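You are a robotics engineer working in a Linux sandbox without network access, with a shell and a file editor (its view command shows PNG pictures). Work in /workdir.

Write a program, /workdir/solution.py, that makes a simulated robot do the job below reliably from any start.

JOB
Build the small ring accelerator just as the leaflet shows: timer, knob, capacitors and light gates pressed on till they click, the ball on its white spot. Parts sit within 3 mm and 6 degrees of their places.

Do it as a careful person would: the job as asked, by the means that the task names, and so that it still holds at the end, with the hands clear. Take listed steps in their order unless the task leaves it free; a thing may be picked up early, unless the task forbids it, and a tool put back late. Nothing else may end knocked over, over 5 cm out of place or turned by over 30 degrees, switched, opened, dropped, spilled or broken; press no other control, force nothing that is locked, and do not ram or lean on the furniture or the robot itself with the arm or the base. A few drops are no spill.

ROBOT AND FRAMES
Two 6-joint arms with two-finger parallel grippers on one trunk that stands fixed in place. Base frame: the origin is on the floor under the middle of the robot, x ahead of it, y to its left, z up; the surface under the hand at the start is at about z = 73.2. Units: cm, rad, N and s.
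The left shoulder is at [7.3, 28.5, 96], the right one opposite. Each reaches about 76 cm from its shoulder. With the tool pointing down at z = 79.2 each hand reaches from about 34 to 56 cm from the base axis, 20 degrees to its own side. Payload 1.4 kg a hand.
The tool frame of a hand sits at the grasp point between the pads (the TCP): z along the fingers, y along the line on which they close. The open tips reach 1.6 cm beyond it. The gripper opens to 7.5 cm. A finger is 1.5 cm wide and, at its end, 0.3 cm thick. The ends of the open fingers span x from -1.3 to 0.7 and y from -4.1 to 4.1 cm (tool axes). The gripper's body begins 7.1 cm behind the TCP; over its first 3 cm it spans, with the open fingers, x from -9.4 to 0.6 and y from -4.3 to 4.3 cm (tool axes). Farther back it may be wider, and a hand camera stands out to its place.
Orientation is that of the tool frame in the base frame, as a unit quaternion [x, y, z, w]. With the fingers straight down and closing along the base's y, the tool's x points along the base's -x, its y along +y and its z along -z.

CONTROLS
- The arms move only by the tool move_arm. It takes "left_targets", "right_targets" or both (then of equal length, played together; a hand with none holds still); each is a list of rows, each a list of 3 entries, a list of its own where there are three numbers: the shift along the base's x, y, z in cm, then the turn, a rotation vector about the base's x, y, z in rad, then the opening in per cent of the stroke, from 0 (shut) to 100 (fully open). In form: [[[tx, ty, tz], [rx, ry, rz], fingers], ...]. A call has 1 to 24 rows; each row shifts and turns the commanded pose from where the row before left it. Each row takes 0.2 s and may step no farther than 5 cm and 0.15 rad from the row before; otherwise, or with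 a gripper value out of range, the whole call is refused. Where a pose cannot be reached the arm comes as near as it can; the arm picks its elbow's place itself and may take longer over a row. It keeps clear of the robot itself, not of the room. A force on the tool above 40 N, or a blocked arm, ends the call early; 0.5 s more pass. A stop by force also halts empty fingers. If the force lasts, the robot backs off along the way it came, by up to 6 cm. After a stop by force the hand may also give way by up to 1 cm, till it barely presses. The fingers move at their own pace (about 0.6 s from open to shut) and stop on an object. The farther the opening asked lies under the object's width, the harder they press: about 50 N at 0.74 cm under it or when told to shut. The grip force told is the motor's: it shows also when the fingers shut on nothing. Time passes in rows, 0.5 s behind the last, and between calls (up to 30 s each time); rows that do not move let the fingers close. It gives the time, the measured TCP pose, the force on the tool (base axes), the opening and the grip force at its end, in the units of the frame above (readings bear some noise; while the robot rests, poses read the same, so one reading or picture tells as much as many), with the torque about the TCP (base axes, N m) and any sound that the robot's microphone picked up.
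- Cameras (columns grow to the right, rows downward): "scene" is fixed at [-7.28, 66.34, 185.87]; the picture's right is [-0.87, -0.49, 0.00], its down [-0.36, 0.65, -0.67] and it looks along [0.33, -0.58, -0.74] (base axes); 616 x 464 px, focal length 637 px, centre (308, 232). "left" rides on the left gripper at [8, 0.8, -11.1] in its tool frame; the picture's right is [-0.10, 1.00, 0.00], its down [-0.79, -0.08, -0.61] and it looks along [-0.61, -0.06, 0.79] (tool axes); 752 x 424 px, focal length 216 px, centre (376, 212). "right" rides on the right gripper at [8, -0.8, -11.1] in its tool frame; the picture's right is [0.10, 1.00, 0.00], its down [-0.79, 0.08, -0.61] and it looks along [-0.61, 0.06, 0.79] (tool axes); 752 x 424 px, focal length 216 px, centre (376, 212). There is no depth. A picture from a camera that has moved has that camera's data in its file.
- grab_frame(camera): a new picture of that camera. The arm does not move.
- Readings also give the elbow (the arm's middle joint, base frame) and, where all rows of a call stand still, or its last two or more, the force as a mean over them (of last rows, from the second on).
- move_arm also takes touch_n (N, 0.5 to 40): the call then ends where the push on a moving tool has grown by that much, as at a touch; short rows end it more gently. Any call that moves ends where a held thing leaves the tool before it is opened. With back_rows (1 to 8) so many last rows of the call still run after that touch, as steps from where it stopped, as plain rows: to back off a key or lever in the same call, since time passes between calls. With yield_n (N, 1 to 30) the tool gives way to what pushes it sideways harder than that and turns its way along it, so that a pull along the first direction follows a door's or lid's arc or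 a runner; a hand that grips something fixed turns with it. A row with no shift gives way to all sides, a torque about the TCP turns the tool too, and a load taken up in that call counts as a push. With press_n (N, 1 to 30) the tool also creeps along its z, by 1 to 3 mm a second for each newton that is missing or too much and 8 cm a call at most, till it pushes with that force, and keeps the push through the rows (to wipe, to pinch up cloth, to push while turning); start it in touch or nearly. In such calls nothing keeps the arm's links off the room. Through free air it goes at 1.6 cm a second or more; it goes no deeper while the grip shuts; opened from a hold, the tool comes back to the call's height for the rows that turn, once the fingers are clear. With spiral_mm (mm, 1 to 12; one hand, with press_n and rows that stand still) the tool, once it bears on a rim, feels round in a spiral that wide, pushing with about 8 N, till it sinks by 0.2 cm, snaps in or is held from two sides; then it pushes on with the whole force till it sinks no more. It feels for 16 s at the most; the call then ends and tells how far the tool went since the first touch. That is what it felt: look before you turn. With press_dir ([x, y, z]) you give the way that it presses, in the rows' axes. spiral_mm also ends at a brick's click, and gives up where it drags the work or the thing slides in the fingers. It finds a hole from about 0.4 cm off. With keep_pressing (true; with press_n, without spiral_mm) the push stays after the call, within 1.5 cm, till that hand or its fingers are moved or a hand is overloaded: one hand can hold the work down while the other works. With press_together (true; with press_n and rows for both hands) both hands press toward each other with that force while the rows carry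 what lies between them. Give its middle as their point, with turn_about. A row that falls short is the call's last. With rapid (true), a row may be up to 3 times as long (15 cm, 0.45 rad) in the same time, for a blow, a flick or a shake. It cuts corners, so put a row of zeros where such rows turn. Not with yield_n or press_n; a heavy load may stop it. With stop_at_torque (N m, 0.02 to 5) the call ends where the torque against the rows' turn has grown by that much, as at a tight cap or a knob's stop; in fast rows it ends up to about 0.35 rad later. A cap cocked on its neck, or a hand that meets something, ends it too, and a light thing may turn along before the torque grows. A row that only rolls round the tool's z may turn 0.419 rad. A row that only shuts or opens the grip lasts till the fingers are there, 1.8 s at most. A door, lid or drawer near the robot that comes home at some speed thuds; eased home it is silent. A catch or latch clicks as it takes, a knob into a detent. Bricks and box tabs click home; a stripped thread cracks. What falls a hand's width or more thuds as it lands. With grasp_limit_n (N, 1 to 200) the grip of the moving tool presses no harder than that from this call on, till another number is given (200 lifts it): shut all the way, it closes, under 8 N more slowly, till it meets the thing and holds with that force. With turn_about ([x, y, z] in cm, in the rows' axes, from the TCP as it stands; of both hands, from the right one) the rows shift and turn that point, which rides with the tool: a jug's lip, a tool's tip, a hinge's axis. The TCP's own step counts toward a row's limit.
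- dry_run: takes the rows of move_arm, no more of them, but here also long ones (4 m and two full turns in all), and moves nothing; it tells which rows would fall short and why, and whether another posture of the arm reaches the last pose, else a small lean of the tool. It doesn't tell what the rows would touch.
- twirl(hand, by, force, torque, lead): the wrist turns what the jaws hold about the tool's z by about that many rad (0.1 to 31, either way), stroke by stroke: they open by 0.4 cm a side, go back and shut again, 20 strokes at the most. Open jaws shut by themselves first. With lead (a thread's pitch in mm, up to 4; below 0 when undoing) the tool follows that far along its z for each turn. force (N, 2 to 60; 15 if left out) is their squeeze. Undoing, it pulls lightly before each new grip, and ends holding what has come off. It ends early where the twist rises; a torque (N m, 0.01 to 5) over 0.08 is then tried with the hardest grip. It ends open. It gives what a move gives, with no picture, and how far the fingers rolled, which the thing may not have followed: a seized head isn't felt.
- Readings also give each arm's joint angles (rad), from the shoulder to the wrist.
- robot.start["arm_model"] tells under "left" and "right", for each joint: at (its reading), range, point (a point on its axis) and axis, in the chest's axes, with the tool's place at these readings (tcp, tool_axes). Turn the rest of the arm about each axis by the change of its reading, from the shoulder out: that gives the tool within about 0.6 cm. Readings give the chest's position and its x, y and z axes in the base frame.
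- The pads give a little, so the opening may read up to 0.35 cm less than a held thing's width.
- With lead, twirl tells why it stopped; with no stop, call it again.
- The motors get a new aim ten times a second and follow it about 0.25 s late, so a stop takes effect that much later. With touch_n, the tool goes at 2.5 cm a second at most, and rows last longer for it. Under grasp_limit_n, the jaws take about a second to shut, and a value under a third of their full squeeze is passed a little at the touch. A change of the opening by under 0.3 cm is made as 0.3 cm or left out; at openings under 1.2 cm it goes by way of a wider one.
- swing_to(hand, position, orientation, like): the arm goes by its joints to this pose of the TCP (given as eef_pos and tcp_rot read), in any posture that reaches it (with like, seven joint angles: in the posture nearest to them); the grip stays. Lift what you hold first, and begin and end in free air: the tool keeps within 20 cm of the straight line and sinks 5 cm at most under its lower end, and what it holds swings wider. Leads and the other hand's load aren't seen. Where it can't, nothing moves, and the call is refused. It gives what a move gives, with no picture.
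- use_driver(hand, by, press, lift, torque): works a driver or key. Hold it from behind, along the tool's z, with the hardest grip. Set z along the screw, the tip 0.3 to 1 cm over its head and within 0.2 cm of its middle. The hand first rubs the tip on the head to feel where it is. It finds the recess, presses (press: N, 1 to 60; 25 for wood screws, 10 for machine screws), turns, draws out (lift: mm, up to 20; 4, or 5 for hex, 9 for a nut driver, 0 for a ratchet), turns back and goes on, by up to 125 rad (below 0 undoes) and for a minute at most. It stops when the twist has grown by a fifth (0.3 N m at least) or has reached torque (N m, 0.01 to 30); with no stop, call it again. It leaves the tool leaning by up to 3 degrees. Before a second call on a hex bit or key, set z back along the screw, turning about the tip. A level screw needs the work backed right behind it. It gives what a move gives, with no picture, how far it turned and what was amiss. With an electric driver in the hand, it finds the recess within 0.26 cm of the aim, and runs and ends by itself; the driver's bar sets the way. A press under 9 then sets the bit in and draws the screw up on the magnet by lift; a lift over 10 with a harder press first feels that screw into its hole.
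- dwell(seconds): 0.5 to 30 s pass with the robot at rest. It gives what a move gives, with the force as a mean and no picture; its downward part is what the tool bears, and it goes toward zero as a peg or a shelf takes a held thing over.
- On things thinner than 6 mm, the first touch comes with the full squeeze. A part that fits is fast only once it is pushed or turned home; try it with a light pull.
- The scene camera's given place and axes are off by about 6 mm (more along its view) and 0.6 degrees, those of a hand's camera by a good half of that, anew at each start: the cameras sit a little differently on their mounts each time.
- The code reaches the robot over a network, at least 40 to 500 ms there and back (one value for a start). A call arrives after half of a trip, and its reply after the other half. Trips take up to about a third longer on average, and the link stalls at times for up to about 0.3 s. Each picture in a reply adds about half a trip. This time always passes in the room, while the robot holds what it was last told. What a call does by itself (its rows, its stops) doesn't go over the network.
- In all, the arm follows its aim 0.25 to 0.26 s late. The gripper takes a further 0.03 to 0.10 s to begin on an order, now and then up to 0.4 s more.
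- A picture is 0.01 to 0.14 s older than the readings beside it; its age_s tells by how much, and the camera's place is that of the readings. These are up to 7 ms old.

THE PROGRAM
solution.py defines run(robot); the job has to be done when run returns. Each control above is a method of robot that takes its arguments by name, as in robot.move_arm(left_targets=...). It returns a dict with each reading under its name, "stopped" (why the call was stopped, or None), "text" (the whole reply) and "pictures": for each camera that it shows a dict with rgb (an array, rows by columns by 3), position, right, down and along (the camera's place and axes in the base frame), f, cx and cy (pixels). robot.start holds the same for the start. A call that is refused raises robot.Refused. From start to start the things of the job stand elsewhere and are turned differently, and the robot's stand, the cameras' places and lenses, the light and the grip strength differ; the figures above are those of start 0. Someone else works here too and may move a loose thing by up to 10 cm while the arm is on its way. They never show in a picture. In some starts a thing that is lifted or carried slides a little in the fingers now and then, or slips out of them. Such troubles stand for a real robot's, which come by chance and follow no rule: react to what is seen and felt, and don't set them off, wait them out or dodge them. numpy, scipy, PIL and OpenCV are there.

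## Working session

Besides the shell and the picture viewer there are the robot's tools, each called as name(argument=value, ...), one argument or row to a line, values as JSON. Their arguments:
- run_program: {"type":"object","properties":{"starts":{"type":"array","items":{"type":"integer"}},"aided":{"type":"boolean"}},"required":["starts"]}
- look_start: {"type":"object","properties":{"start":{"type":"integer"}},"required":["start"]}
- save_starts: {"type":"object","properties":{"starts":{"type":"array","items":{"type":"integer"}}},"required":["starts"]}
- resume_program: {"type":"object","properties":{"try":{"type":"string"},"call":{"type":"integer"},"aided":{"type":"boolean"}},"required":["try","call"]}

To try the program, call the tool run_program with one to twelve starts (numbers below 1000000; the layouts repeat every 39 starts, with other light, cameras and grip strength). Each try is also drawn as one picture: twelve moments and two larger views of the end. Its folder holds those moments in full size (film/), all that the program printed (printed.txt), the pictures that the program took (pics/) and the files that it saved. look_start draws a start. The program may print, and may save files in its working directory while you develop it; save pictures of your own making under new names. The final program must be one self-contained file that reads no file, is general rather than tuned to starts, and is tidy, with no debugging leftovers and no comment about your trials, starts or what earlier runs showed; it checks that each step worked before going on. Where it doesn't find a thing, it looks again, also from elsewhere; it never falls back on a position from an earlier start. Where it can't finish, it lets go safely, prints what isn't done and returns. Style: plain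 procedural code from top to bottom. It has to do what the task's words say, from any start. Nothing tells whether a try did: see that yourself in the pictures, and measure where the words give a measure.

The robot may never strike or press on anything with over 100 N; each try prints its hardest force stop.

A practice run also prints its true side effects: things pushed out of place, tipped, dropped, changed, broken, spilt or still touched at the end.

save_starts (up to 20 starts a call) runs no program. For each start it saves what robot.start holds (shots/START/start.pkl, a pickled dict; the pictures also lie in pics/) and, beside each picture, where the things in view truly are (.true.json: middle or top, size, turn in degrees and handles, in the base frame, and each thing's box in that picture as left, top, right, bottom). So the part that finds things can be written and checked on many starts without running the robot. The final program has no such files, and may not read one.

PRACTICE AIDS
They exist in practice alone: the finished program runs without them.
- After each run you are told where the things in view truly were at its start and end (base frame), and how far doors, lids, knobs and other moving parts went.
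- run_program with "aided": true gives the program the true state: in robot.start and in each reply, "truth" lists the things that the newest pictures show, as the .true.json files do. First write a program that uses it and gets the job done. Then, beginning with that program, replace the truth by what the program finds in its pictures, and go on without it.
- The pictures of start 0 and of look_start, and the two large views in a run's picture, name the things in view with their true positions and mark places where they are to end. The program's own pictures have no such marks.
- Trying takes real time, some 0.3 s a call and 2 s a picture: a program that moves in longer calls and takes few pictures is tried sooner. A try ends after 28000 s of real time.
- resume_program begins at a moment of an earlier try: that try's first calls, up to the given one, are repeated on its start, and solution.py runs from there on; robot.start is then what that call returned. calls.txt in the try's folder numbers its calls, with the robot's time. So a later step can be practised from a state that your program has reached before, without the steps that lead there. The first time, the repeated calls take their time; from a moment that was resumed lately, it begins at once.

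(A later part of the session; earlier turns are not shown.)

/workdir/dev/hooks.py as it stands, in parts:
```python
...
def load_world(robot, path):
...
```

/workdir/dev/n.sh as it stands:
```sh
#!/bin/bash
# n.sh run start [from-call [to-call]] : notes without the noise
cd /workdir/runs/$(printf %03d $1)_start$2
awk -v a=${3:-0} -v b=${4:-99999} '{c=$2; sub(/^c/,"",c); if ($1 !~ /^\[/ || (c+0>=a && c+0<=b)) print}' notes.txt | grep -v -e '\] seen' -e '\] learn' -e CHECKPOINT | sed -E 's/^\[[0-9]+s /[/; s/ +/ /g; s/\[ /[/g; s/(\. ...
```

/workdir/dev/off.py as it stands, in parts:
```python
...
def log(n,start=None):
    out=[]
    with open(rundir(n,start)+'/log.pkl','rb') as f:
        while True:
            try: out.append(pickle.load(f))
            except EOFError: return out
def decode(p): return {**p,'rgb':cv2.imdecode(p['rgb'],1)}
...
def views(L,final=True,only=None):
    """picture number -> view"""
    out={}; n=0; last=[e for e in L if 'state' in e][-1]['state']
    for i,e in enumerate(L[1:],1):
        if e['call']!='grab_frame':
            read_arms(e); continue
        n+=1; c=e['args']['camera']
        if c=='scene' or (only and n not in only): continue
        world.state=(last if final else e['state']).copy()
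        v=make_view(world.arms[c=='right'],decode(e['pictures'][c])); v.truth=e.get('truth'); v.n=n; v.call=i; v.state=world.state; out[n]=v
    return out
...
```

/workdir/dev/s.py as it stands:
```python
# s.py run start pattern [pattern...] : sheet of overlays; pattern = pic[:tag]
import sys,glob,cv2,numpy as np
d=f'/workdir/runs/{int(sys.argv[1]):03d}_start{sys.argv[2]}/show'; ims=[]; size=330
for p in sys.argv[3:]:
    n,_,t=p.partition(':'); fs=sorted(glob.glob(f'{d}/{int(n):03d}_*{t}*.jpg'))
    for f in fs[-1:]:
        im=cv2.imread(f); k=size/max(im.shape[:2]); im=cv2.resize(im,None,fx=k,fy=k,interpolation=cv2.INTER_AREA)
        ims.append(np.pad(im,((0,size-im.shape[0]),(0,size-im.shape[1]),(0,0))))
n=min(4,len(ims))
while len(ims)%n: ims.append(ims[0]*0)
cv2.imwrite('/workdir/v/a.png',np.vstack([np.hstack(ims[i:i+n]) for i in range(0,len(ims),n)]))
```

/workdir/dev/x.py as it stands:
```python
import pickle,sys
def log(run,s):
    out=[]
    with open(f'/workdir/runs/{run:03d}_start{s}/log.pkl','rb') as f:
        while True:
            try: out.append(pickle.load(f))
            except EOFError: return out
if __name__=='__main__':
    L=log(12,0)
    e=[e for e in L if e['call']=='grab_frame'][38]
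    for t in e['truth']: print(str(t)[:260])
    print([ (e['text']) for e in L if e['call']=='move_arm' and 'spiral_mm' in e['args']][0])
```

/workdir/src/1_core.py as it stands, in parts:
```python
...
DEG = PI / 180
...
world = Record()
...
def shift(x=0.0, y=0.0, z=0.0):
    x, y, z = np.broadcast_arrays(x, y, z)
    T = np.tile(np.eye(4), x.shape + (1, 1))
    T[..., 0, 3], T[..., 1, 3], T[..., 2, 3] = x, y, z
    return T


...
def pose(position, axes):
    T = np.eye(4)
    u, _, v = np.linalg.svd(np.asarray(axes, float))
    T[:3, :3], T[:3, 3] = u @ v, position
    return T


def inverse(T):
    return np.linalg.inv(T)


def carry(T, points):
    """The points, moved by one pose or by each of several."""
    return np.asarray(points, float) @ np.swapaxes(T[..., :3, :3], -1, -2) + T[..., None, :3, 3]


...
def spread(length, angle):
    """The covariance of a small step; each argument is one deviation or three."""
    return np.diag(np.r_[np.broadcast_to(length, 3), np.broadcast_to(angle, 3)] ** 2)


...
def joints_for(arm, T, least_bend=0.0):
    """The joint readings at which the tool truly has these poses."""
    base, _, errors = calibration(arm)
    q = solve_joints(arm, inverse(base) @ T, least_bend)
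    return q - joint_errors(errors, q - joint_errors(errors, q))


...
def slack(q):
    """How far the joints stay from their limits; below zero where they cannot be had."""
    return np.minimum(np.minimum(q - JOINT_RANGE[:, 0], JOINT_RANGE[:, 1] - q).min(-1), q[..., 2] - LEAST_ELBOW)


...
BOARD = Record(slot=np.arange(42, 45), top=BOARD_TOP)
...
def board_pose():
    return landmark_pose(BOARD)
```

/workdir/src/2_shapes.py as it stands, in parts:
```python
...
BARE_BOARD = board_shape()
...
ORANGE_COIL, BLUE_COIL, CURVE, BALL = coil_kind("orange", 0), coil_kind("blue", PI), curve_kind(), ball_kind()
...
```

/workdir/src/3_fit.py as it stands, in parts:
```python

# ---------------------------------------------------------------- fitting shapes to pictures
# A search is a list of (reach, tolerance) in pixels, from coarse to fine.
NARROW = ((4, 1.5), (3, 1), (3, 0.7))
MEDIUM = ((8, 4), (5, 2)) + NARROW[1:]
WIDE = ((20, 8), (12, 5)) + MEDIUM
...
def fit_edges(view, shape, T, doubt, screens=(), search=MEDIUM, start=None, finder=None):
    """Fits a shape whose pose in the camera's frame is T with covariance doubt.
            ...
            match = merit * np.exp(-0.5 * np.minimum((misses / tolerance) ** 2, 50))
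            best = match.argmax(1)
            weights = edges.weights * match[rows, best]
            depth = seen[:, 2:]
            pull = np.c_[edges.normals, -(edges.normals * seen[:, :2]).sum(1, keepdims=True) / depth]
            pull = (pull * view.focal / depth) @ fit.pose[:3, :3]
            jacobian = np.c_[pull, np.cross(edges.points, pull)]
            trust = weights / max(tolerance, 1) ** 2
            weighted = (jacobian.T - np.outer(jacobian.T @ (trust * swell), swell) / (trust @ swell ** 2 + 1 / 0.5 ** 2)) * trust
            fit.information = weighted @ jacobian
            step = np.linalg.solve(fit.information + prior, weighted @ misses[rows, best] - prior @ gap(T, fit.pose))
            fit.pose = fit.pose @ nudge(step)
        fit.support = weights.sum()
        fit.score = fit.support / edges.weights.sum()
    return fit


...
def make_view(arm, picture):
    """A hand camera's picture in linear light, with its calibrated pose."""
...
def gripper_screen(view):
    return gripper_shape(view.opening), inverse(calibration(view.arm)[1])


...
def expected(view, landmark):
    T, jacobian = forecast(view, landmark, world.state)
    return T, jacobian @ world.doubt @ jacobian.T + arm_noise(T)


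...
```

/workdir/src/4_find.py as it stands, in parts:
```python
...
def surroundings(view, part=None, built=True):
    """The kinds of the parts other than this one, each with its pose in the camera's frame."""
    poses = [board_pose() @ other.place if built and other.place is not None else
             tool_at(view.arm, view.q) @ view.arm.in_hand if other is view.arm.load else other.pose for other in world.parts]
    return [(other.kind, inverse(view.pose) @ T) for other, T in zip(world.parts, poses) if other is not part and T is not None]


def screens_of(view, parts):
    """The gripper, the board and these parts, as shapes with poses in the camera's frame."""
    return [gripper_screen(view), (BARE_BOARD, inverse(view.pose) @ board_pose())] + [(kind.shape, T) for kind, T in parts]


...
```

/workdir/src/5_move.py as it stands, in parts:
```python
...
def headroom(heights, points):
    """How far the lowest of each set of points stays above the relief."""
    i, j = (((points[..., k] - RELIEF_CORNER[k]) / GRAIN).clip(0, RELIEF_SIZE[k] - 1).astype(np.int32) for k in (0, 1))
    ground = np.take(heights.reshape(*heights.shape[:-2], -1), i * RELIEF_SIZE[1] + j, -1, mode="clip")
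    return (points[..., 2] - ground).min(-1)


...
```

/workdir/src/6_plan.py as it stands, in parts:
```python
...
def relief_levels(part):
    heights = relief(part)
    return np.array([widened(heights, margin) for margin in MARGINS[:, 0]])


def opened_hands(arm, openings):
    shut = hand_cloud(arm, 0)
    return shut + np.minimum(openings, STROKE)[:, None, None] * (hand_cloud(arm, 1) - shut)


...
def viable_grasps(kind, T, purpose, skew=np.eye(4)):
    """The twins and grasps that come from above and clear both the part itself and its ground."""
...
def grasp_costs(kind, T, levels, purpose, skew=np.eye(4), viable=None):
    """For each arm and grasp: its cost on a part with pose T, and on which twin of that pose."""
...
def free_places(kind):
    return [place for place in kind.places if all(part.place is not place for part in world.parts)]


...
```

View /workdir/v/a.png

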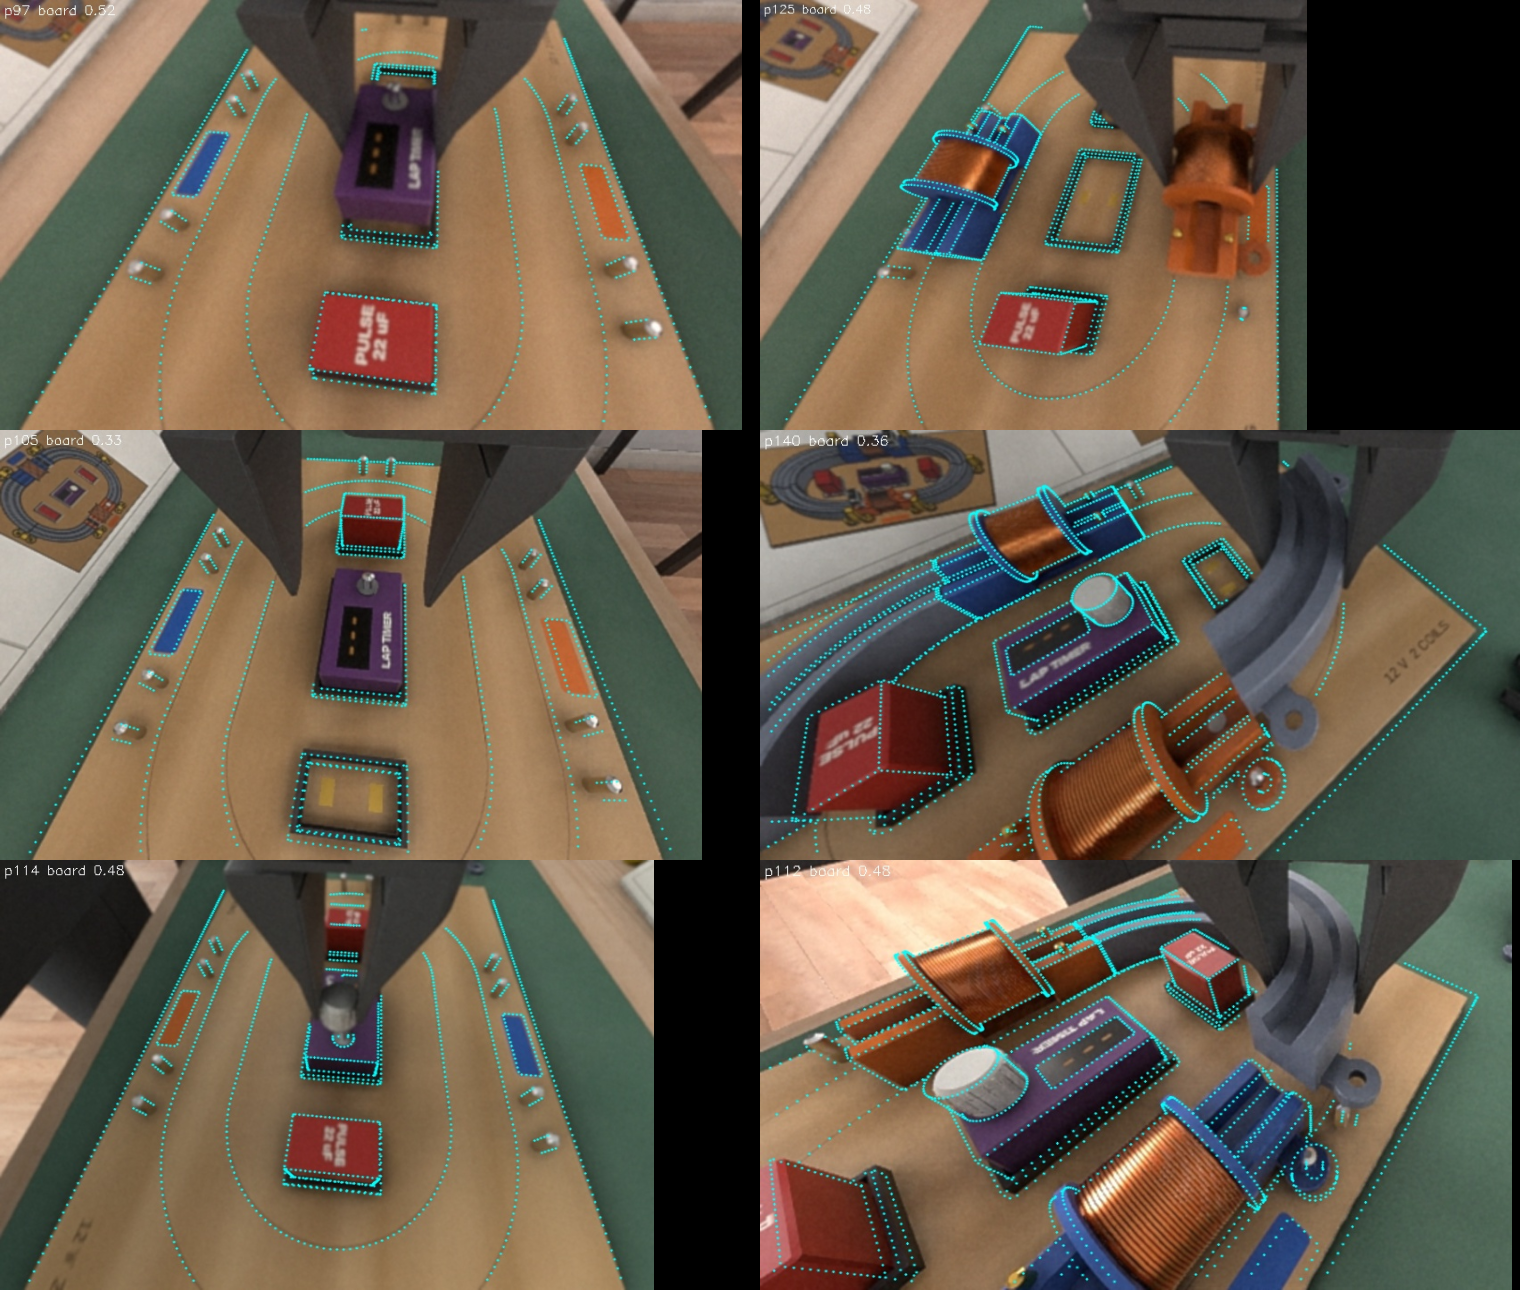

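```bash
cd /workdir && sed -n '/^def arm_noise/,/^def unsettle/p' src/3_fit.py; grep -n "^WIDE\|^MEDIUM\|^NARROW" src/*.py; sed -n '/^def forecast/,/^def arm_noise/p' src/3_fit.py | head -20; cd dev; cat > e2.py <<'EOF'
from off import *
from x import log
S.note=lambda *a:None
import inspect
src=inspect.getsource(S.fit_edges)
def variant(sd):
    exec(src.replace('1 / 0.5 ** 2',f'1 / {sd} ** 2'),S.__dict__)
for s,p in ((7,97),(7,125),(44,105),(39,140),(40,114),(42,112)):
    e=[e for e in log(13,s) if e['call']=='grab_frame'][p-1]
    for sd in (0.5,1e-4):
        variant(sd)
        S.load_world(None,e['world']); arm=[a for a in world.arms if a.name in e['pictures']][0]; v=make_view(arm,decode(e['pictures'][arm.name]))
        T,doubt=expected(v,BOARD); sc=[gripper_screen(v),*screens_of(v,surroundings(v,built=False))[2:]]
        out=[]
        for shape in (world.built,BARE_BOARD):
          for widen,search in ((2,MEDIUM),(30,WIDE)):
            s2=sc if shape is world.built else [gripper_screen(v),*screens_of(v,surroundings(v))[2:]]
            r=S.fit_edges(v,shape,T,widen*doubt,s2,search); f=S.fit_edges(v,shape,r.pose,spread(.5,2*DEG),s2,NARROW[1:])
            out.append(f'{f.score:.2f} {np.round((f.pose@inverse(T)@np.r_[0,0,12,1])[:3]*10-[0,0,120],1)}')
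        print(s,p,sd,out)
EOF
python e2.py
```

```text
def arm_noise(T):
    """What the calibration cannot explain, for a thing with pose T in the camera's frame."""
    return restated(spread(0.06, 0.13 * DEG), inverse(T))


def learn(view, landmark, fit):
    """Updates the filter with a fit of a landmark, unless the two disagree."""
    noise = np.linalg.inv(fit.information + np.eye(6) * 1e-3) + arm_noise(fit.pose)
    state = world.state
    for _ in range(3):
        T, jacobian = forecast(view, landmark, state)
        surprise = gap(T, fit.pose) + jacobian @ (state - world.state)
        weight = np.linalg.inv(jacobian @ world.doubt @ jacobian.T + noise)
        gain = world.doubt @ jacobian.T @ weight
        state = world.state + gain @ surprise
    note("learn", view.arm.name, "mat" if landmark is MAT else "board", round(fit.score, 2), round(fit.support), "chi", round(surprise @ weight @ surprise, 1), state[landmark.slot])
    if surprise @ weight @ surprise > 60:
        return False
    world.state = state
    world.doubt = world.doubt - gain @ jacobian @ world.doubt
    world.doubt = (world.doubt + world.doubt.T) / 2 + np.diag(np.r_[ERROR_SPREAD, ERROR_SPREAD, np.zeros(6)] * 0.004) ** 2
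    view.pose = camera_at(view.arm, view.q)
    return True


def unsettle(landmark, length, angle):
src/3_fit.py:6:NARROW = ((4, 1.5), (3, 1), (3, 0.7))
src/3_fit.py:7:MEDIUM = ((8, 4), (5, 2)) + NARROW[1:]
src/3_fit.py:8:WIDE = ((20, 8), (12, 5)) + MEDIUM
def forecast(view, landmark, state):
    """A landmark's pose in the camera's frame, and how it depends on the filter's state."""
    def seen(x):
        return inverse(camera_at(view.arm, view.q, x)) @ landmark_pose(landmark, x)

    T = seen(state)
    jacobian = np.zeros((6, len(state)))
    for k in np.r_[view.arm.slot, landmark.slot]:
        other = state.copy()
        other[k] += 1e-4
        jacobian[:, k] = gap(T, seen(other)) / 1e-4
    return T, jacobian


def arm_noise(T):
7 97 0.5 ['0.52 [-0.9 -0.4 -2.4]', '0.51 [-0.9 -0.4 -2.4]', '0.63 [ 0.1  0.1 -1.3]', '0.63 [ 0.1  0.1 -1.3]']
7 97 0.0001 ['0.66 [-0.4 -0.6 -0.9]', '0.66 [-0.4 -0.6 -0.9]', '0.72 [-0.2 -0.2 -0.6]', '0.72 [-0.2 -0.2 -0.6]']
7 125 0.5 ['0.48 [-1.  -2.4 -2.7]', '0.48 [-1.  -2.4 -2.7]', '0.67 [ 1.3 -0.3 -0.4]', '0.67 [ 1.3 -0.3 -0.4]']
7 125 0.0001 ['0.63 [ 1.  -0.7 -1.6]', '0.62 [ 1.  -0.7 -1.6]', '0.73 [ 1.1 -0.2 -1.2]', '0.73 [ 1.1 -0.2 -1.2]']
44 105 0.5 ['0.31 [ 0.1  1.9 -3.1]', '0.33 [ 0.6  1.9 -3.1]', '0.46 [-0.4  1.2 -1.3]', '0.46 [-0.4  1.2 -1.3]']
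44 105 0.0001 ['0.79 [-0.6  0.8  0.8]', '0.79 [-0.6  0.8  0.8]', '0.79 [-0.7  0.9  0.7]', '0.79 [-0.7  0.9  0.7]']
39 140 0.5 ['0.36 [-2.7  1.8 -3.7]', '0.34 [-3.2  2.6 -4.6]', '0.72 [0.3 0.7 0.6]', '0.72 [0.3 0.7 0.6]']
39 140 0.0001 ['0.67 [0.6 0.2 0.6]', '0.67 [0.6 0.2 0.6]', '0.76 [0.4 0.6 1.1]', '0.76 [0.4 0.6 1.1]']
40 114 0.5 ['0.48 [-0.5 -0.9 -2.5]', '0.48 [-0.5 -0.9 -2.6]', '0.80 [-1.1 -0.3 -0.1]', '0.80 [-1.1 -0.3 -0.2]']
40 114 0.0001 ['0.76 [-0.7 -0.2  0. ]', '0.76 [-0.7 -0.2  0. ]', '0.80 [-1.1 -0.3 -0.1]', '0.80 [-1.1 -0.3 -0.1]']
42 112 0.5 ['0.47 [-2.8  1.9 -3.4]', '0.48 [-2.9  2.3 -3.9]', '0.66 [-0.7  1.3  0.4]', '0.66 [-0.7  1.3  0.4]']
42 112 0.0001 ['0.70 [-0.2  1.   0.6]', '0.70 [-0.2  1.   0.6]', '0.75 [-0.6  0.8  1.1]', '0.75 [-0.6  0.8  1.1]']
```

```bash
cd /workdir && sed -n '66,84p' src/2_shapes.py; sed -n '/^def pinches/,/^def rest_pose/p' src/2_shapes.py; grep -n "fit_edges(" src/*.py | cut -c1-90; dev/n.sh 13 40 604 663 | grep -v -e rise -e 'recheck.*False' | cut -c1-150 | head -70;  dev/n.sh 13 42 892 940 | grep -e refit -e held | cut -c1-150; python dev/s.py 13 42 148:hand 149:hand 150:seat 153:hand 154:hand 155:seat 144:hand 145:seat; cp v/a.png v/b.png; python dev/s.py 13 40 98:hover 99:grasp 100:hover 101:grasp 102:hover 103:grasp 152:hover 157:hover; python -c "
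import cv2,numpy as np
cv2.imwrite('v/a.png',np.vstack([cv2.imread('v/b.png'),cv2.imread('v/a.png')]))"
```

```text
        add_arc(s, shift(x, y, z), 0.325)


def finished(s):
    rows = np.array([row for row in s.samples if row[8] > 0]).reshape(-1, 9)
    planes = [np.unique(ConvexHull(solid).equations.round(5), axis=0) for solid in s.solids]
    return Record(points=rows[:, :3], tangents=rows[:, 3:6], traits=rows[:, 6:] * [1, 1, s.step],
                  solids=s.solids, planes=planes, patches=s.patches)


def joined(members):
    """One shape from several, each with its pose."""
    return Record(points=np.concatenate([carry(T, s.points) for s, T in members]),
                  tangents=np.concatenate([s.tangents @ T[:3, :3].T for s, T in members]),
                  traits=np.concatenate([s.traits for s, _ in members]),
                  solids=[carry(T, solid) for s, T in members for solid in s.solids],
                  planes=[planes @ inverse(T) for s, T in members for planes in s.planes], patches=[])


def pinches(axis, width, spots, cost=0.0, frame=np.eye(4), step=10):
    """Grasps across an axis at some spots, from all round it: tool pose, width and cost."""
    across = {"x": turn("z", PI / 2), "y": shift(), "z": turn("x", PI / 2)}[axis]
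    return [(frame @ shift(*spot) @ across @ turn("x", flip) @ turn("y", angle) @ shift(x, 0, depth - FINGER_TIP), width, cost + extra)
            for spot in spots for flip in (0, PI) for angle in np.arange(0, 360, step) * DEG
            for x, depth, extra in ((0.25, 0.9, 0), (0.15, 0.5, 0.3), (-0.15, 0.4, 0.6))]


def make_kind(name, colour, shape, middle, grasps, places, turns=1, downs=((0, 0, -1),), rims=(0.0,), clicks=False, drop=0.0, berth=0.0):
    """A kind of part.

    It looks the same after so many turns about z. Off its mark, it comes to rest on a rim, so high above its place.
    It may be let go up to drop above its place, and is kept a berth along its x while it passes its neighbours.
    """
    others = [down for down in np.r_[np.eye(3), -np.eye(3)[2 * (turns > 1):]] if tuple(down) not in downs]
    tools, widths, costs = (np.array(column) for column in zip(*grasps)) if grasps else ([], [], [])
    return Record(name=name, colour=colour, shape=shape, middle=np.array(middle, float), places=places,
                  tools=tools, widths=widths, costs=costs, twins=turn("z", np.arange(turns) * 2 * PI / turns),
                  rests=np.array([rest_pose(shape, middle, down) for down in [*downs, *others]]), usual_rests=len(downs),
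                  radius=norm(np.concatenate(shape.solids) - middle).max(), rims=np.array(rims), engage=max(rims),
                  clicks=clicks, drop=drop, berth=berth)


def coil_kind(colour, yaw):
    grasps = (pinches("y", 4.6, [(0, 0, 2.9)]) + pinches("y", 3.2, [(-3.1, 0, 1.8), (3.1, 0, 1.8)], 1.5)
              + pinches("z", 4.6, [(0, 0, 2.6)], 1))
    return make_kind(colour + " coil", colour, coil_shape(), (0, -0.1, 2.0), grasps, [turn("z", yaw) @ shift(y=-8)], rims=[PIN_HEIGHT])


def curve_kind():
    grasps = []
    for angle, cost in ((0, 0), (-15, 0.7), (15, 0.7), (-30, 1.8), (30, 1.8)):
        frame = shift(x=-8) @ turn("z", angle * DEG) @ shift(x=8)
        grasps += pinches("x", 3.2, [(0, 0, 1.5)], cost, frame)
    places = [shift(x) @ turn("z", k * PI / 2) @ CURVE_MIDDLE for k, x in enumerate((5, -5, -5, 5))]
    return make_kind("track curve", "grey", curve_shape(), (-0.7, 0, 1.2), grasps + pinches("z", TRACK_HEIGHT, [(0, 0, 1.3)], 1),
                     places, rims=[TRACK_HEIGHT, PIN_HEIGHT], berth=0.15)


def ball_kind():
    kind = make_kind("ball", "pale", ball_shape(), (0, 0, 0), [], [shift(3.5, -8, 1.92 + BALL_RADIUS)], 24, drop=0.6)
    kind.tools = np.array([turn("y", PI) @ shift(x, 0, depth - FINGER_TIP) for x, depth in ((0.05, 0.38), (-0.25, 0.3), (0.05, -0.15))])
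    kind.widths, kind.costs = np.full(3, 2 * BALL_RADIUS), np.array([0, 1.5, 30])
    kind.twins = np.concatenate([kind.twins @ turn("y", pitch * DEG) for pitch in range(-50, 31, 10)])
    kind.rests = shift(z=[BALL_RADIUS])
    return kind


SIDEWAYS = ((1, 0, 0), (0, 0, -1))
TIMER = make_kind("timer", "purple", timer_shape(), (0, 0, 1.2),
                  pinches("y", 4, [(0, 0, 1.6)]) + pinches("y", 4, [(-1.5, 0, 1.6), (1.5, 0, 1.6)], 1)
                  + pinches("x", 6.4, [(0, 0, 1.6)], 1) + pinches("z", TIMER_HEIGHT, [(-0.5, 0, 1.2)], 1),
                  [shift()], rims=[SOCKET_HEIGHT], clicks=True)
CAPACITOR = make_kind("capacitor", "red", capacitor_shape(), (0, 0, 1.7),
                      pinches("y", 4, [(0, 0, 1.8)]) + pinches("y", 4, [(x, 0, z) for x in (-0.5, 0.5) for z in (1.8, 2.6)], 0.3, step=5)
                      + pinches("x", 2.2, [(0, 0, 2.2)]) + pinches("z", 3.4, [(0, 0, 1.7)], 0.3),
                      [shift(x=-7.6), shift(x=7.6)], 2, SIDEWAYS, [SOCKET_HEIGHT], True)
KNOB = make_kind("knob", "pale", knob_shape(), (0, 0, 0.85), pinches("y", 1.94, [(0, 0, 1.1)]) + pinches("z", 1.7, [(0, 0, 0.85)], 1),
                 [shift(SHAFT_X, 0, TIMER_HEIGHT + 0.23)], 24, rims=[1.15], clicks=True)
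ORANGE_COIL, BLUE_COIL, CURVE, BALL = coil_kind("orange", 0), coil_kind("blue", PI), curve_kind(), ball_kind()
CLIP = make_kind("lock clip", "yellow", clip_shape(), (0, 0, 1.2),
                 pinches("x", 1.2, [(0, 0, 2.4)]) + pinches("y", 1.44, [(0, 0, 2.4)]) + pinches("x", 1.2, [(0, 0, 2.8)], 0.3)
                 + pinches("y", 1.44, [(0, 0, 2.85)], 0.3) + pinches("z", 3.28, [(0, 0, 1.64)], 1),
                 [shift(x, y, EYELET_HEIGHT) @ turn("z", 0 if y else PI / 2)
                  for x, y in ((-5, -10.7), (5, -10.7), (-5, 10.7), (5, 10.7), (-15.7, 0), (15.7, 0))],
                 2, rims=[PIN_HEIGHT - EYELET_HEIGHT])
GATE = make_kind("light gate", "dark", gate_shape(), (0, 0, 1.75),
                 pinches("y", 3.4, [(0, 0, 2.05)]) + pinches("y", 3.4, [(x, 0, 2.15) for x in (-0.45, -0.2, 0.2, 0.45)], 0.4, step=5)
                 + pinches("x", 1.3, [(0, 0, 2.2)]) + pinches("z", 2.78, [(x, y, 1.39) for x in (-0.3, 0.3) for y in (-1.21, 1.21)], 2),
                 [shift(-3.5, -8, TRACK_HEIGHT), shift(3.5, 8, TRACK_HEIGHT)], 2, SIDEWAYS, [0.65], True)
DISC = make_kind("green disc", "lime", disc_shape(), (0, 0, 0.3), [], [], 24)
STEPS = [CAPACITOR, TIMER, KNOB, BLUE_COIL, ORANGE_COIL, CURVE, CLIP, GATE, BALL]
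src/3_fit.py:97:def fit_edges(view, shape, T, doubt, screens=(), search=MEDIUM, start=None
src/3_fit.py:209:    fit = fit_edges(view, shape, T, restated(doubt, inverse(T)), search=W
src/3_fit.py:279:    rough = fit_edges(view, MAT_EDGE, T, 6 * doubt, screens, WIDE[1:3], f
src/3_fit.py:280:    fit = fit_edges(view, MAT_EDGE, rough.pose, restated(spread(0.5, 2 * 
src/3_fit.py:291:            rough = fit_edges(view, world.built, T, widen * doubt, screen
src/3_fit.py:292:            fits.append(fit_edges(view, world.built, rough.pose, spread(0
src/3_fit.py:312:    rough = fit_edges(view, board_shape(True), T, doubt, screens, WIDE[:3
src/3_fit.py:315:    fit = max((fit_edges(view, world.built, rough.pose, doubt, screens, s
src/3_fit.py:328:            fit = fit_edges(view, world.built, fit.pose @ turn("z", PI), 
src/4_find.py:179:    rough = fit_edges(view, kind.shape, T, doubt, (), search, start, par
src/4_find.py:180:    return rated(view, kind, fit_edges(view, kind.shape, T, doubt, scree
src/4_find.py:243:    kept = rated(view, kind, fit_edges(view, kind.shape, T, tight, scree
src/4_find.py:244:    fits = [rated(view, kind, fit_edges(view, kind.shape, T, wide, scree
[c604 p97] refit 0.6 0.8 [0.0 -0.1 -0.0 -0.1 -0.1 -0.1] free -0.1 [0.4 -0.6 -0.6 -1.5 -0.5 -0.3]
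[c604 p97] MOVE knob right [51.4 -73.1 73.8] 1.9 1.0 to [24.7 9.5 73.2] False 5.1 [0.3 -0.5 -0.7]
[c606 p98] recheck knob True 0.6 0.0 [-0.0 -1.3 0.1 -0. -0.0 0. ]
[c606 p98] lower [-0.5 -3.5 -56.5 -0.1 0.0 0.1] lag [0. 0. 0.] [-0.4 1. 0.1]
[c607 p98] lower [-1.8 -0.4 -22.7 -0.2 0.0 0.1] lag [-1.9 -0.4 -0.1] [-1.2 1.2 0.3]
[c608 p98] lower [0.2 3.0 -10.2 0.3 -0.0 -0.2] lag [-1.6 2.5 -1.4] [1.1 -1. 0.8]
[c610 p99] refit 0.6 0.0 [0.7 -0.8 -1.3 -0.0 0.0 0.0] free -0.1 [-0.8 1.8 -0.7 -0.0 -0.0 -0.1]
[c611 p99] shut 0.0 43.7 [0.5 -1.3 -1.3 0.1 0.2 0.1]
[c612 p99] TROUBLE the fingers have not shut on the part
[c615 p99] MOVE knob right [51.5 -73.3 73.7] 1.9 1.0 to [24.7 9.5 73.2] False 6.1 [0.3 -0.5 -0.7]
[c618 p100] recheck knob True 0.6 0.1 [9.9 -0.4 1.1 0.0 -0. -0.0]
[c618 p100] settle [9.9 -0.5 -0. 0.5 0.5 0.0]
[c619 p100] lower [1.5 0.1 -52.9 -0.3 -0.4 -0.0] lag [0. 0. 0.] [-5.3 4.8 -0.5]
[c620 p100] lower [-1.2 2.4 -24.7 0.2 0.2 -0.0] lag [-1.1 2.4 -3.7] [-1.2 1.3 0.5]
[c621 p100] lower [0.4 -0.1 -9.2 -0.0 0.0 0.0] lag [-0.7 2.3 -3.1] [2.5 -2.2 0.8]
[c623 p101] refit 0.6 0.0 [-0.2 0.5 0.6 -0.0 0.0 -0. ] free -0.1 [-2.2 3.2 -1.4 -0.0 -0.0 -0.0]
[c624 p101] shut 0.0 43.9 [0.2 0.6 -0.6 -0.1 0.2 -0.0]
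[c625 p101] TROUBLE the fingers have not shut on the part
[c629 p101] MOVE knob right [52.5 -73.3 73.9 ] 1.9 1.0 to [21.9 -62.9 73.2] False 7.1 [0.3 -0.6 -0.6]
[c633 p102] recheck knob True 0.6 0.1 [-12.2 -0.9 -0.7 0.0 -0.0 0.0]
[c633 p102] settle [-13.2 0.3 -0. -0.0 0.2 0.3]
[c634 p102] lower [-0.6 -2.3 -50.7 0.1 -0.3 -0.1] lag [0. 0. 0.] [2.8 -2.9 -0.6]
[c635 p102] lower [0.0 1.2 -27.0 0.3 0.2 -0.0] lag [0.0 1.1 -6.9] [-1. 1.2 1.6]
[c636 p102] lower [0.5 1.0 -11.6 0.2 0.1 0.1] lag [0.6 2.2 -7.8] [-1.1 1.1 0.5]
[c638 p103] refit 0.5 0.0 [-0.2 0.4 0.3 0.0 0. -0.0] free -0.1 [-1.2 4.3 -2.8 -0.0 0. 0. ]
[c639 p103] shut 0.0 43.5 [-0.7 -0.3 -0.0 -0.1 0.1 -0.1 ]
[c640 p103] TROUBLE the fingers have not shut on the part
[c644 p103] MOVE knob right [51.2 -73.4 73.8] 1.9 2.2 to [32.1 -21.1 76.7] True 7.9 [-0. -0.5 -0.8]
[c649 p104] recheck knob True 0.0 0.2 [-1.3 0.0 -0.0 0.0 -0.0 -0.0]
[c663 p111] found knob [18.5 -66.4 74.0] 0.8
[c663 p111] MOVE knob right [18.5 -66.4 74.0] 1.9 1.0 to [32.1 -21.1 76.7] True 1.1 [0. -0. -1.]
[c892 p149] held at [0.6 0.8 -0.4 0.0 0.1 0.1] False
[c898 p150] refit 0.6 0.5 [-0.1 -0.0 0.0 -0.3 -0.0 0.2] free 0.2 [-0.4 -0.3 0.7 -1.8 6.2 1.6]
[c912 p152] refit 0.7 0.7 [-0.5 0.1 1.1 0.0 -0.1 0.3] free -0.1 [-0.4 -1.1 0.0 -0.0 -0.1 0.5]
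[c915 p153] refit 0.8 0.8 [0.1 -0.6 1.0 -1. -0.8 0.6] free -0.1 [0.2 -0.8 0.8 -1.3 -0.8 0.7]
[c918 p154] refit 0.8 0.8 [0.1 -0.1 1.3 0.0 -0.7 0.5] free -0.1 [0.1 -0.8 0.9 -1.3 -0.8 0.8]
[c932 p154] held at [-0.8 -0.2 1.4 0.0 0.0 -0.0] False
[c938 p155] refit 0.6 0.5 [-0.6 -0.3 -0.2 0.2 -0.5 -0.0] free 0.1 [0.2 0.8 -0.1 2.4 -6.5 0.4]
```

View /workdir/v/a.png

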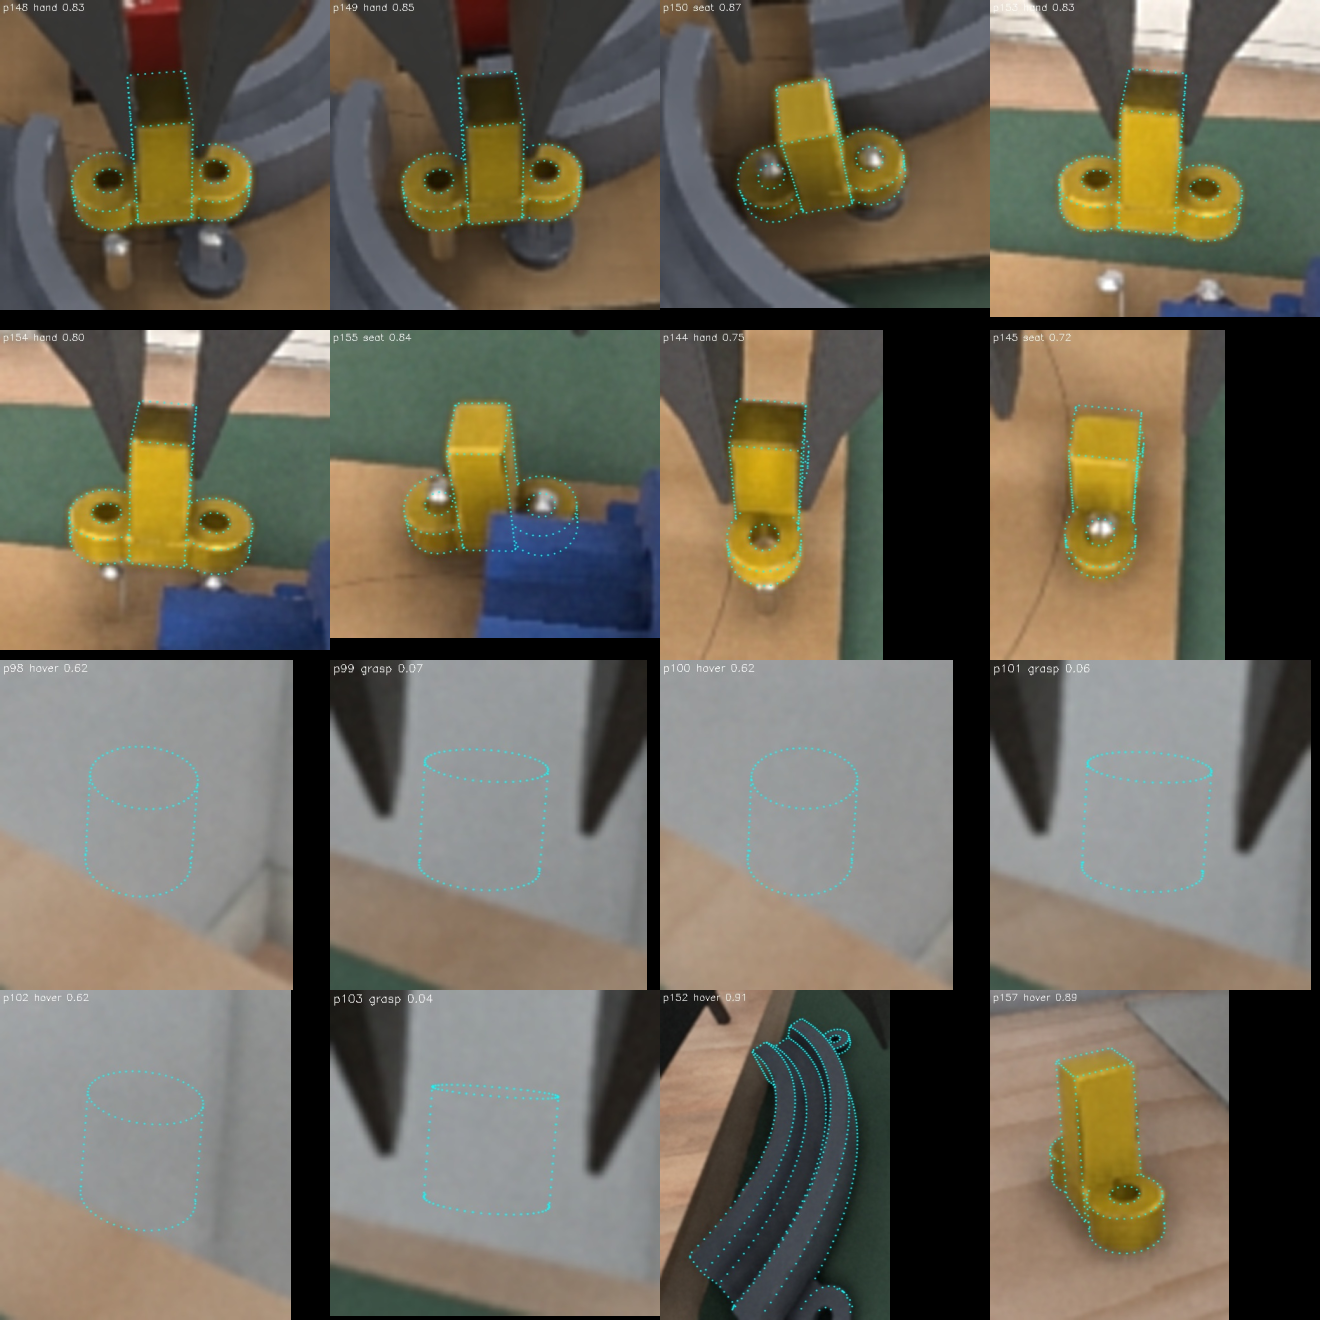

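```bash
cd /workdir/dev && cat > e2.py <<'EOF'
from off import *
from x import log
S.note=lambda *a:None
e=[e for e in log(13,40) if e['call']=='grab_frame'][153]
S.load_world(None,e['world'])
p=[p for p in world.parts if p.kind is CURVE and p.place is None][0]; print(p.pose.round(2))
lv=relief_levels(p); c,_=grasp_costs(CURVE,p.pose,lv,'take'); print('take',np.isfinite(c).sum(1),c.min(1))
for pl in free_places(CURVE):
    T=board_pose()@pl; c2,_=grasp_costs(CURVE,T,lv,'place'); print(T[:3,3],'place',np.isfinite(c2).sum(1),c2.min(1))
    tw,g=viable_grasps(CURVE,T,'place'); tools=(T@CURVE.twins)[tw]@CURVE.tools[g]
    for arm in world.arms:
        q,r=joints_for(arm,np.array([tools,shift(z=2+CURVE.engage)@tools])); k=(slack(q)>.04)&(slack(r)>.03)
        rooms=headroom(lv,carry(tools,opened_hands(arm,CURVE.widths[g]+.6)))
        print(arm.name,len(g),'reach',k.sum(),(slack(q)>.04).sum(),'room',(rooms[0]>.12).sum(),'both',(k&(rooms[0]>.12)).sum(), np.round(q[slack(q).argmax()],2))
L=log(13,47)
for k in (40,41): e=L[k]; print(e['call'],e.get('left_eef_pos'),e.get('left_tcp_rot'),e.get('left_joint angles'),e.get('left_elbow'),e['args'].get('left_targets'))
print(L[38]['left_eef_pos'] if 'left_eef_pos' in L[38] else L[39]['left_eef_pos'])
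EOF
python e2.py; cd ..; grep -h "would meet\|out of reach" runs/0{08,09,10,11,12,13}_start*/notes.txt | cut -c1-220 | sort | uniq | head -20
```

```text
[[ 1.   -0.04  0.   19.18]
 [ 0.04  1.   -0.   11.79]
 [-0.    0.    1.   73.18]
 [ 0.    0.    0.    1.  ]]
take [0 0] [inf inf]
[ 25.89 -29.56  74.2 ] place [ 9 45] [3.81 0.62]
left 174 reach 20 21 room 108 both 9 [ 1.21  0.93  1.56 -0.25  1.43 -0.1 ]
right 174 reach 106 106 room 93 both 45 [-0.14  0.51  2.15  0.58  1.57  0.26]
grab_frame None None None None None
move_arm [24.55, 33.79, 87.75] [-0.117, 0.988, 0.007, 0.102] [-0.211, -0.272, 0.0, 2.459, 0.75, 1.566, 0.024] [1.01, 28.91, 121.4] [[[-3.85658012758636, 0.2181625975232793, 1.2719434388430175], [-0.0011849274023017693, -0.0012135669197867465, 0.05128126434697857], 100.0], [[-4.0340802036717305, 0.02399151158005792, 0.6881023023656241], [-0.0011882562924752673, -0.0013746147734737815, 0.0512813586752464], 100.0], [[-4.114534054769389, -0.1648043422930969, 0.08209694402219579], [-0.001185100465560251, -0.0015362920131718313, 0.05128080958322441], 100.0], [[-4.096709331101601, -0.3398249886764172, -0.5319243084072028], [-0.001175433683367462, -0.0016983889457717928, 0.051279617577793916], 100.0], [[-3.98196995254764, -0.492987985283005, -1.1396251941038056], [-0.001159235910266006, -0.0018606949795505234, 0.051277783186159304], 100.0], [[0.0, 0.0, 0.0], [0.0, 0.0, 0.0], 100.0]]
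[43.7, 34.68, 86.84]
[100s c41 p18] TEXT ["left hand out of reach, approached as far as the arm can: row 5 (row 5: the arm would meet the robot's body; short by 1.4 cm and 0.0 rad)"]
[111s c41 p18] TEXT ["left hand out of reach, approached as far as the arm can: row 5 (row 5: the arm would meet the robot's body; short by 1.1 cm and 0.017 rad)"]
[2177s c825 p136] TROUBLE a pose lies out of reach
[220s c84 p36] TEXT ["left hand out of reach, approached as far as the arm can: row 5 (row 5: the arm would meet the robot's body; short by 0.9 cm and 0.017 rad)"]
[2429s c705 p105] TEXT ["left hand out of reach, approached as far as the arm can: row 24 (row 24: the arm can't take that pose from this posture; short by 1.3 cm and 0.087 rad)"]
[284s c108 p32] TEXT ["right hand out of reach, approached as far as the arm can: row 7 (row 7: the arm can't take that pose from this posture; short by 0.3 cm and 0.07 rad)"]
[299s c114 p32] TEXT ['right hand out of reach, approached as far as the arm can: row 4 (row 4: the arm is stretched; short by 0.4 cm and 0.052 rad)']
[330s c127 p54] TEXT ["left hand out of reach, approached as far as the arm can: row 5 (row 5: the arm would meet the robot's body; short by 0.9 cm and 0.017 rad)"]
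[5326s c1614 p228] TROUBLE a pose lies out of reach
```

```bash
cd /workdir && ls runs/013_start40/film | head -20; python - <<'EOF'
import cv2,glob,numpy as np
a=cv2.imread('start0/pics/000_scene.png'); fs=sorted(glob.glob('runs/013_start40/film/*')); b=cv2.imread(fs[0]); print(b.shape)
a=cv2.resize(a,None,fx=1.4,fy=1.4,interpolation=cv2.INTER_CUBIC); b=cv2.resize(b,None,fx=a.shape[0]/b.shape[0],fy=a.shape[0]/b.shape[0],interpolation=cv2.INTER_CUBIC)
cv2.imwrite('v/a.png',np.hstack([a,b]))
EOF
```

```text
00_0s.png
01_56s.png
02_98s.png
03_163s.png
04_275s.png
05_383s.png
06_594s.png
07_771s.png
08_949s.png
09_1172s.png
10_1374s.png
11_1634s.png
(400, 640, 3)
```

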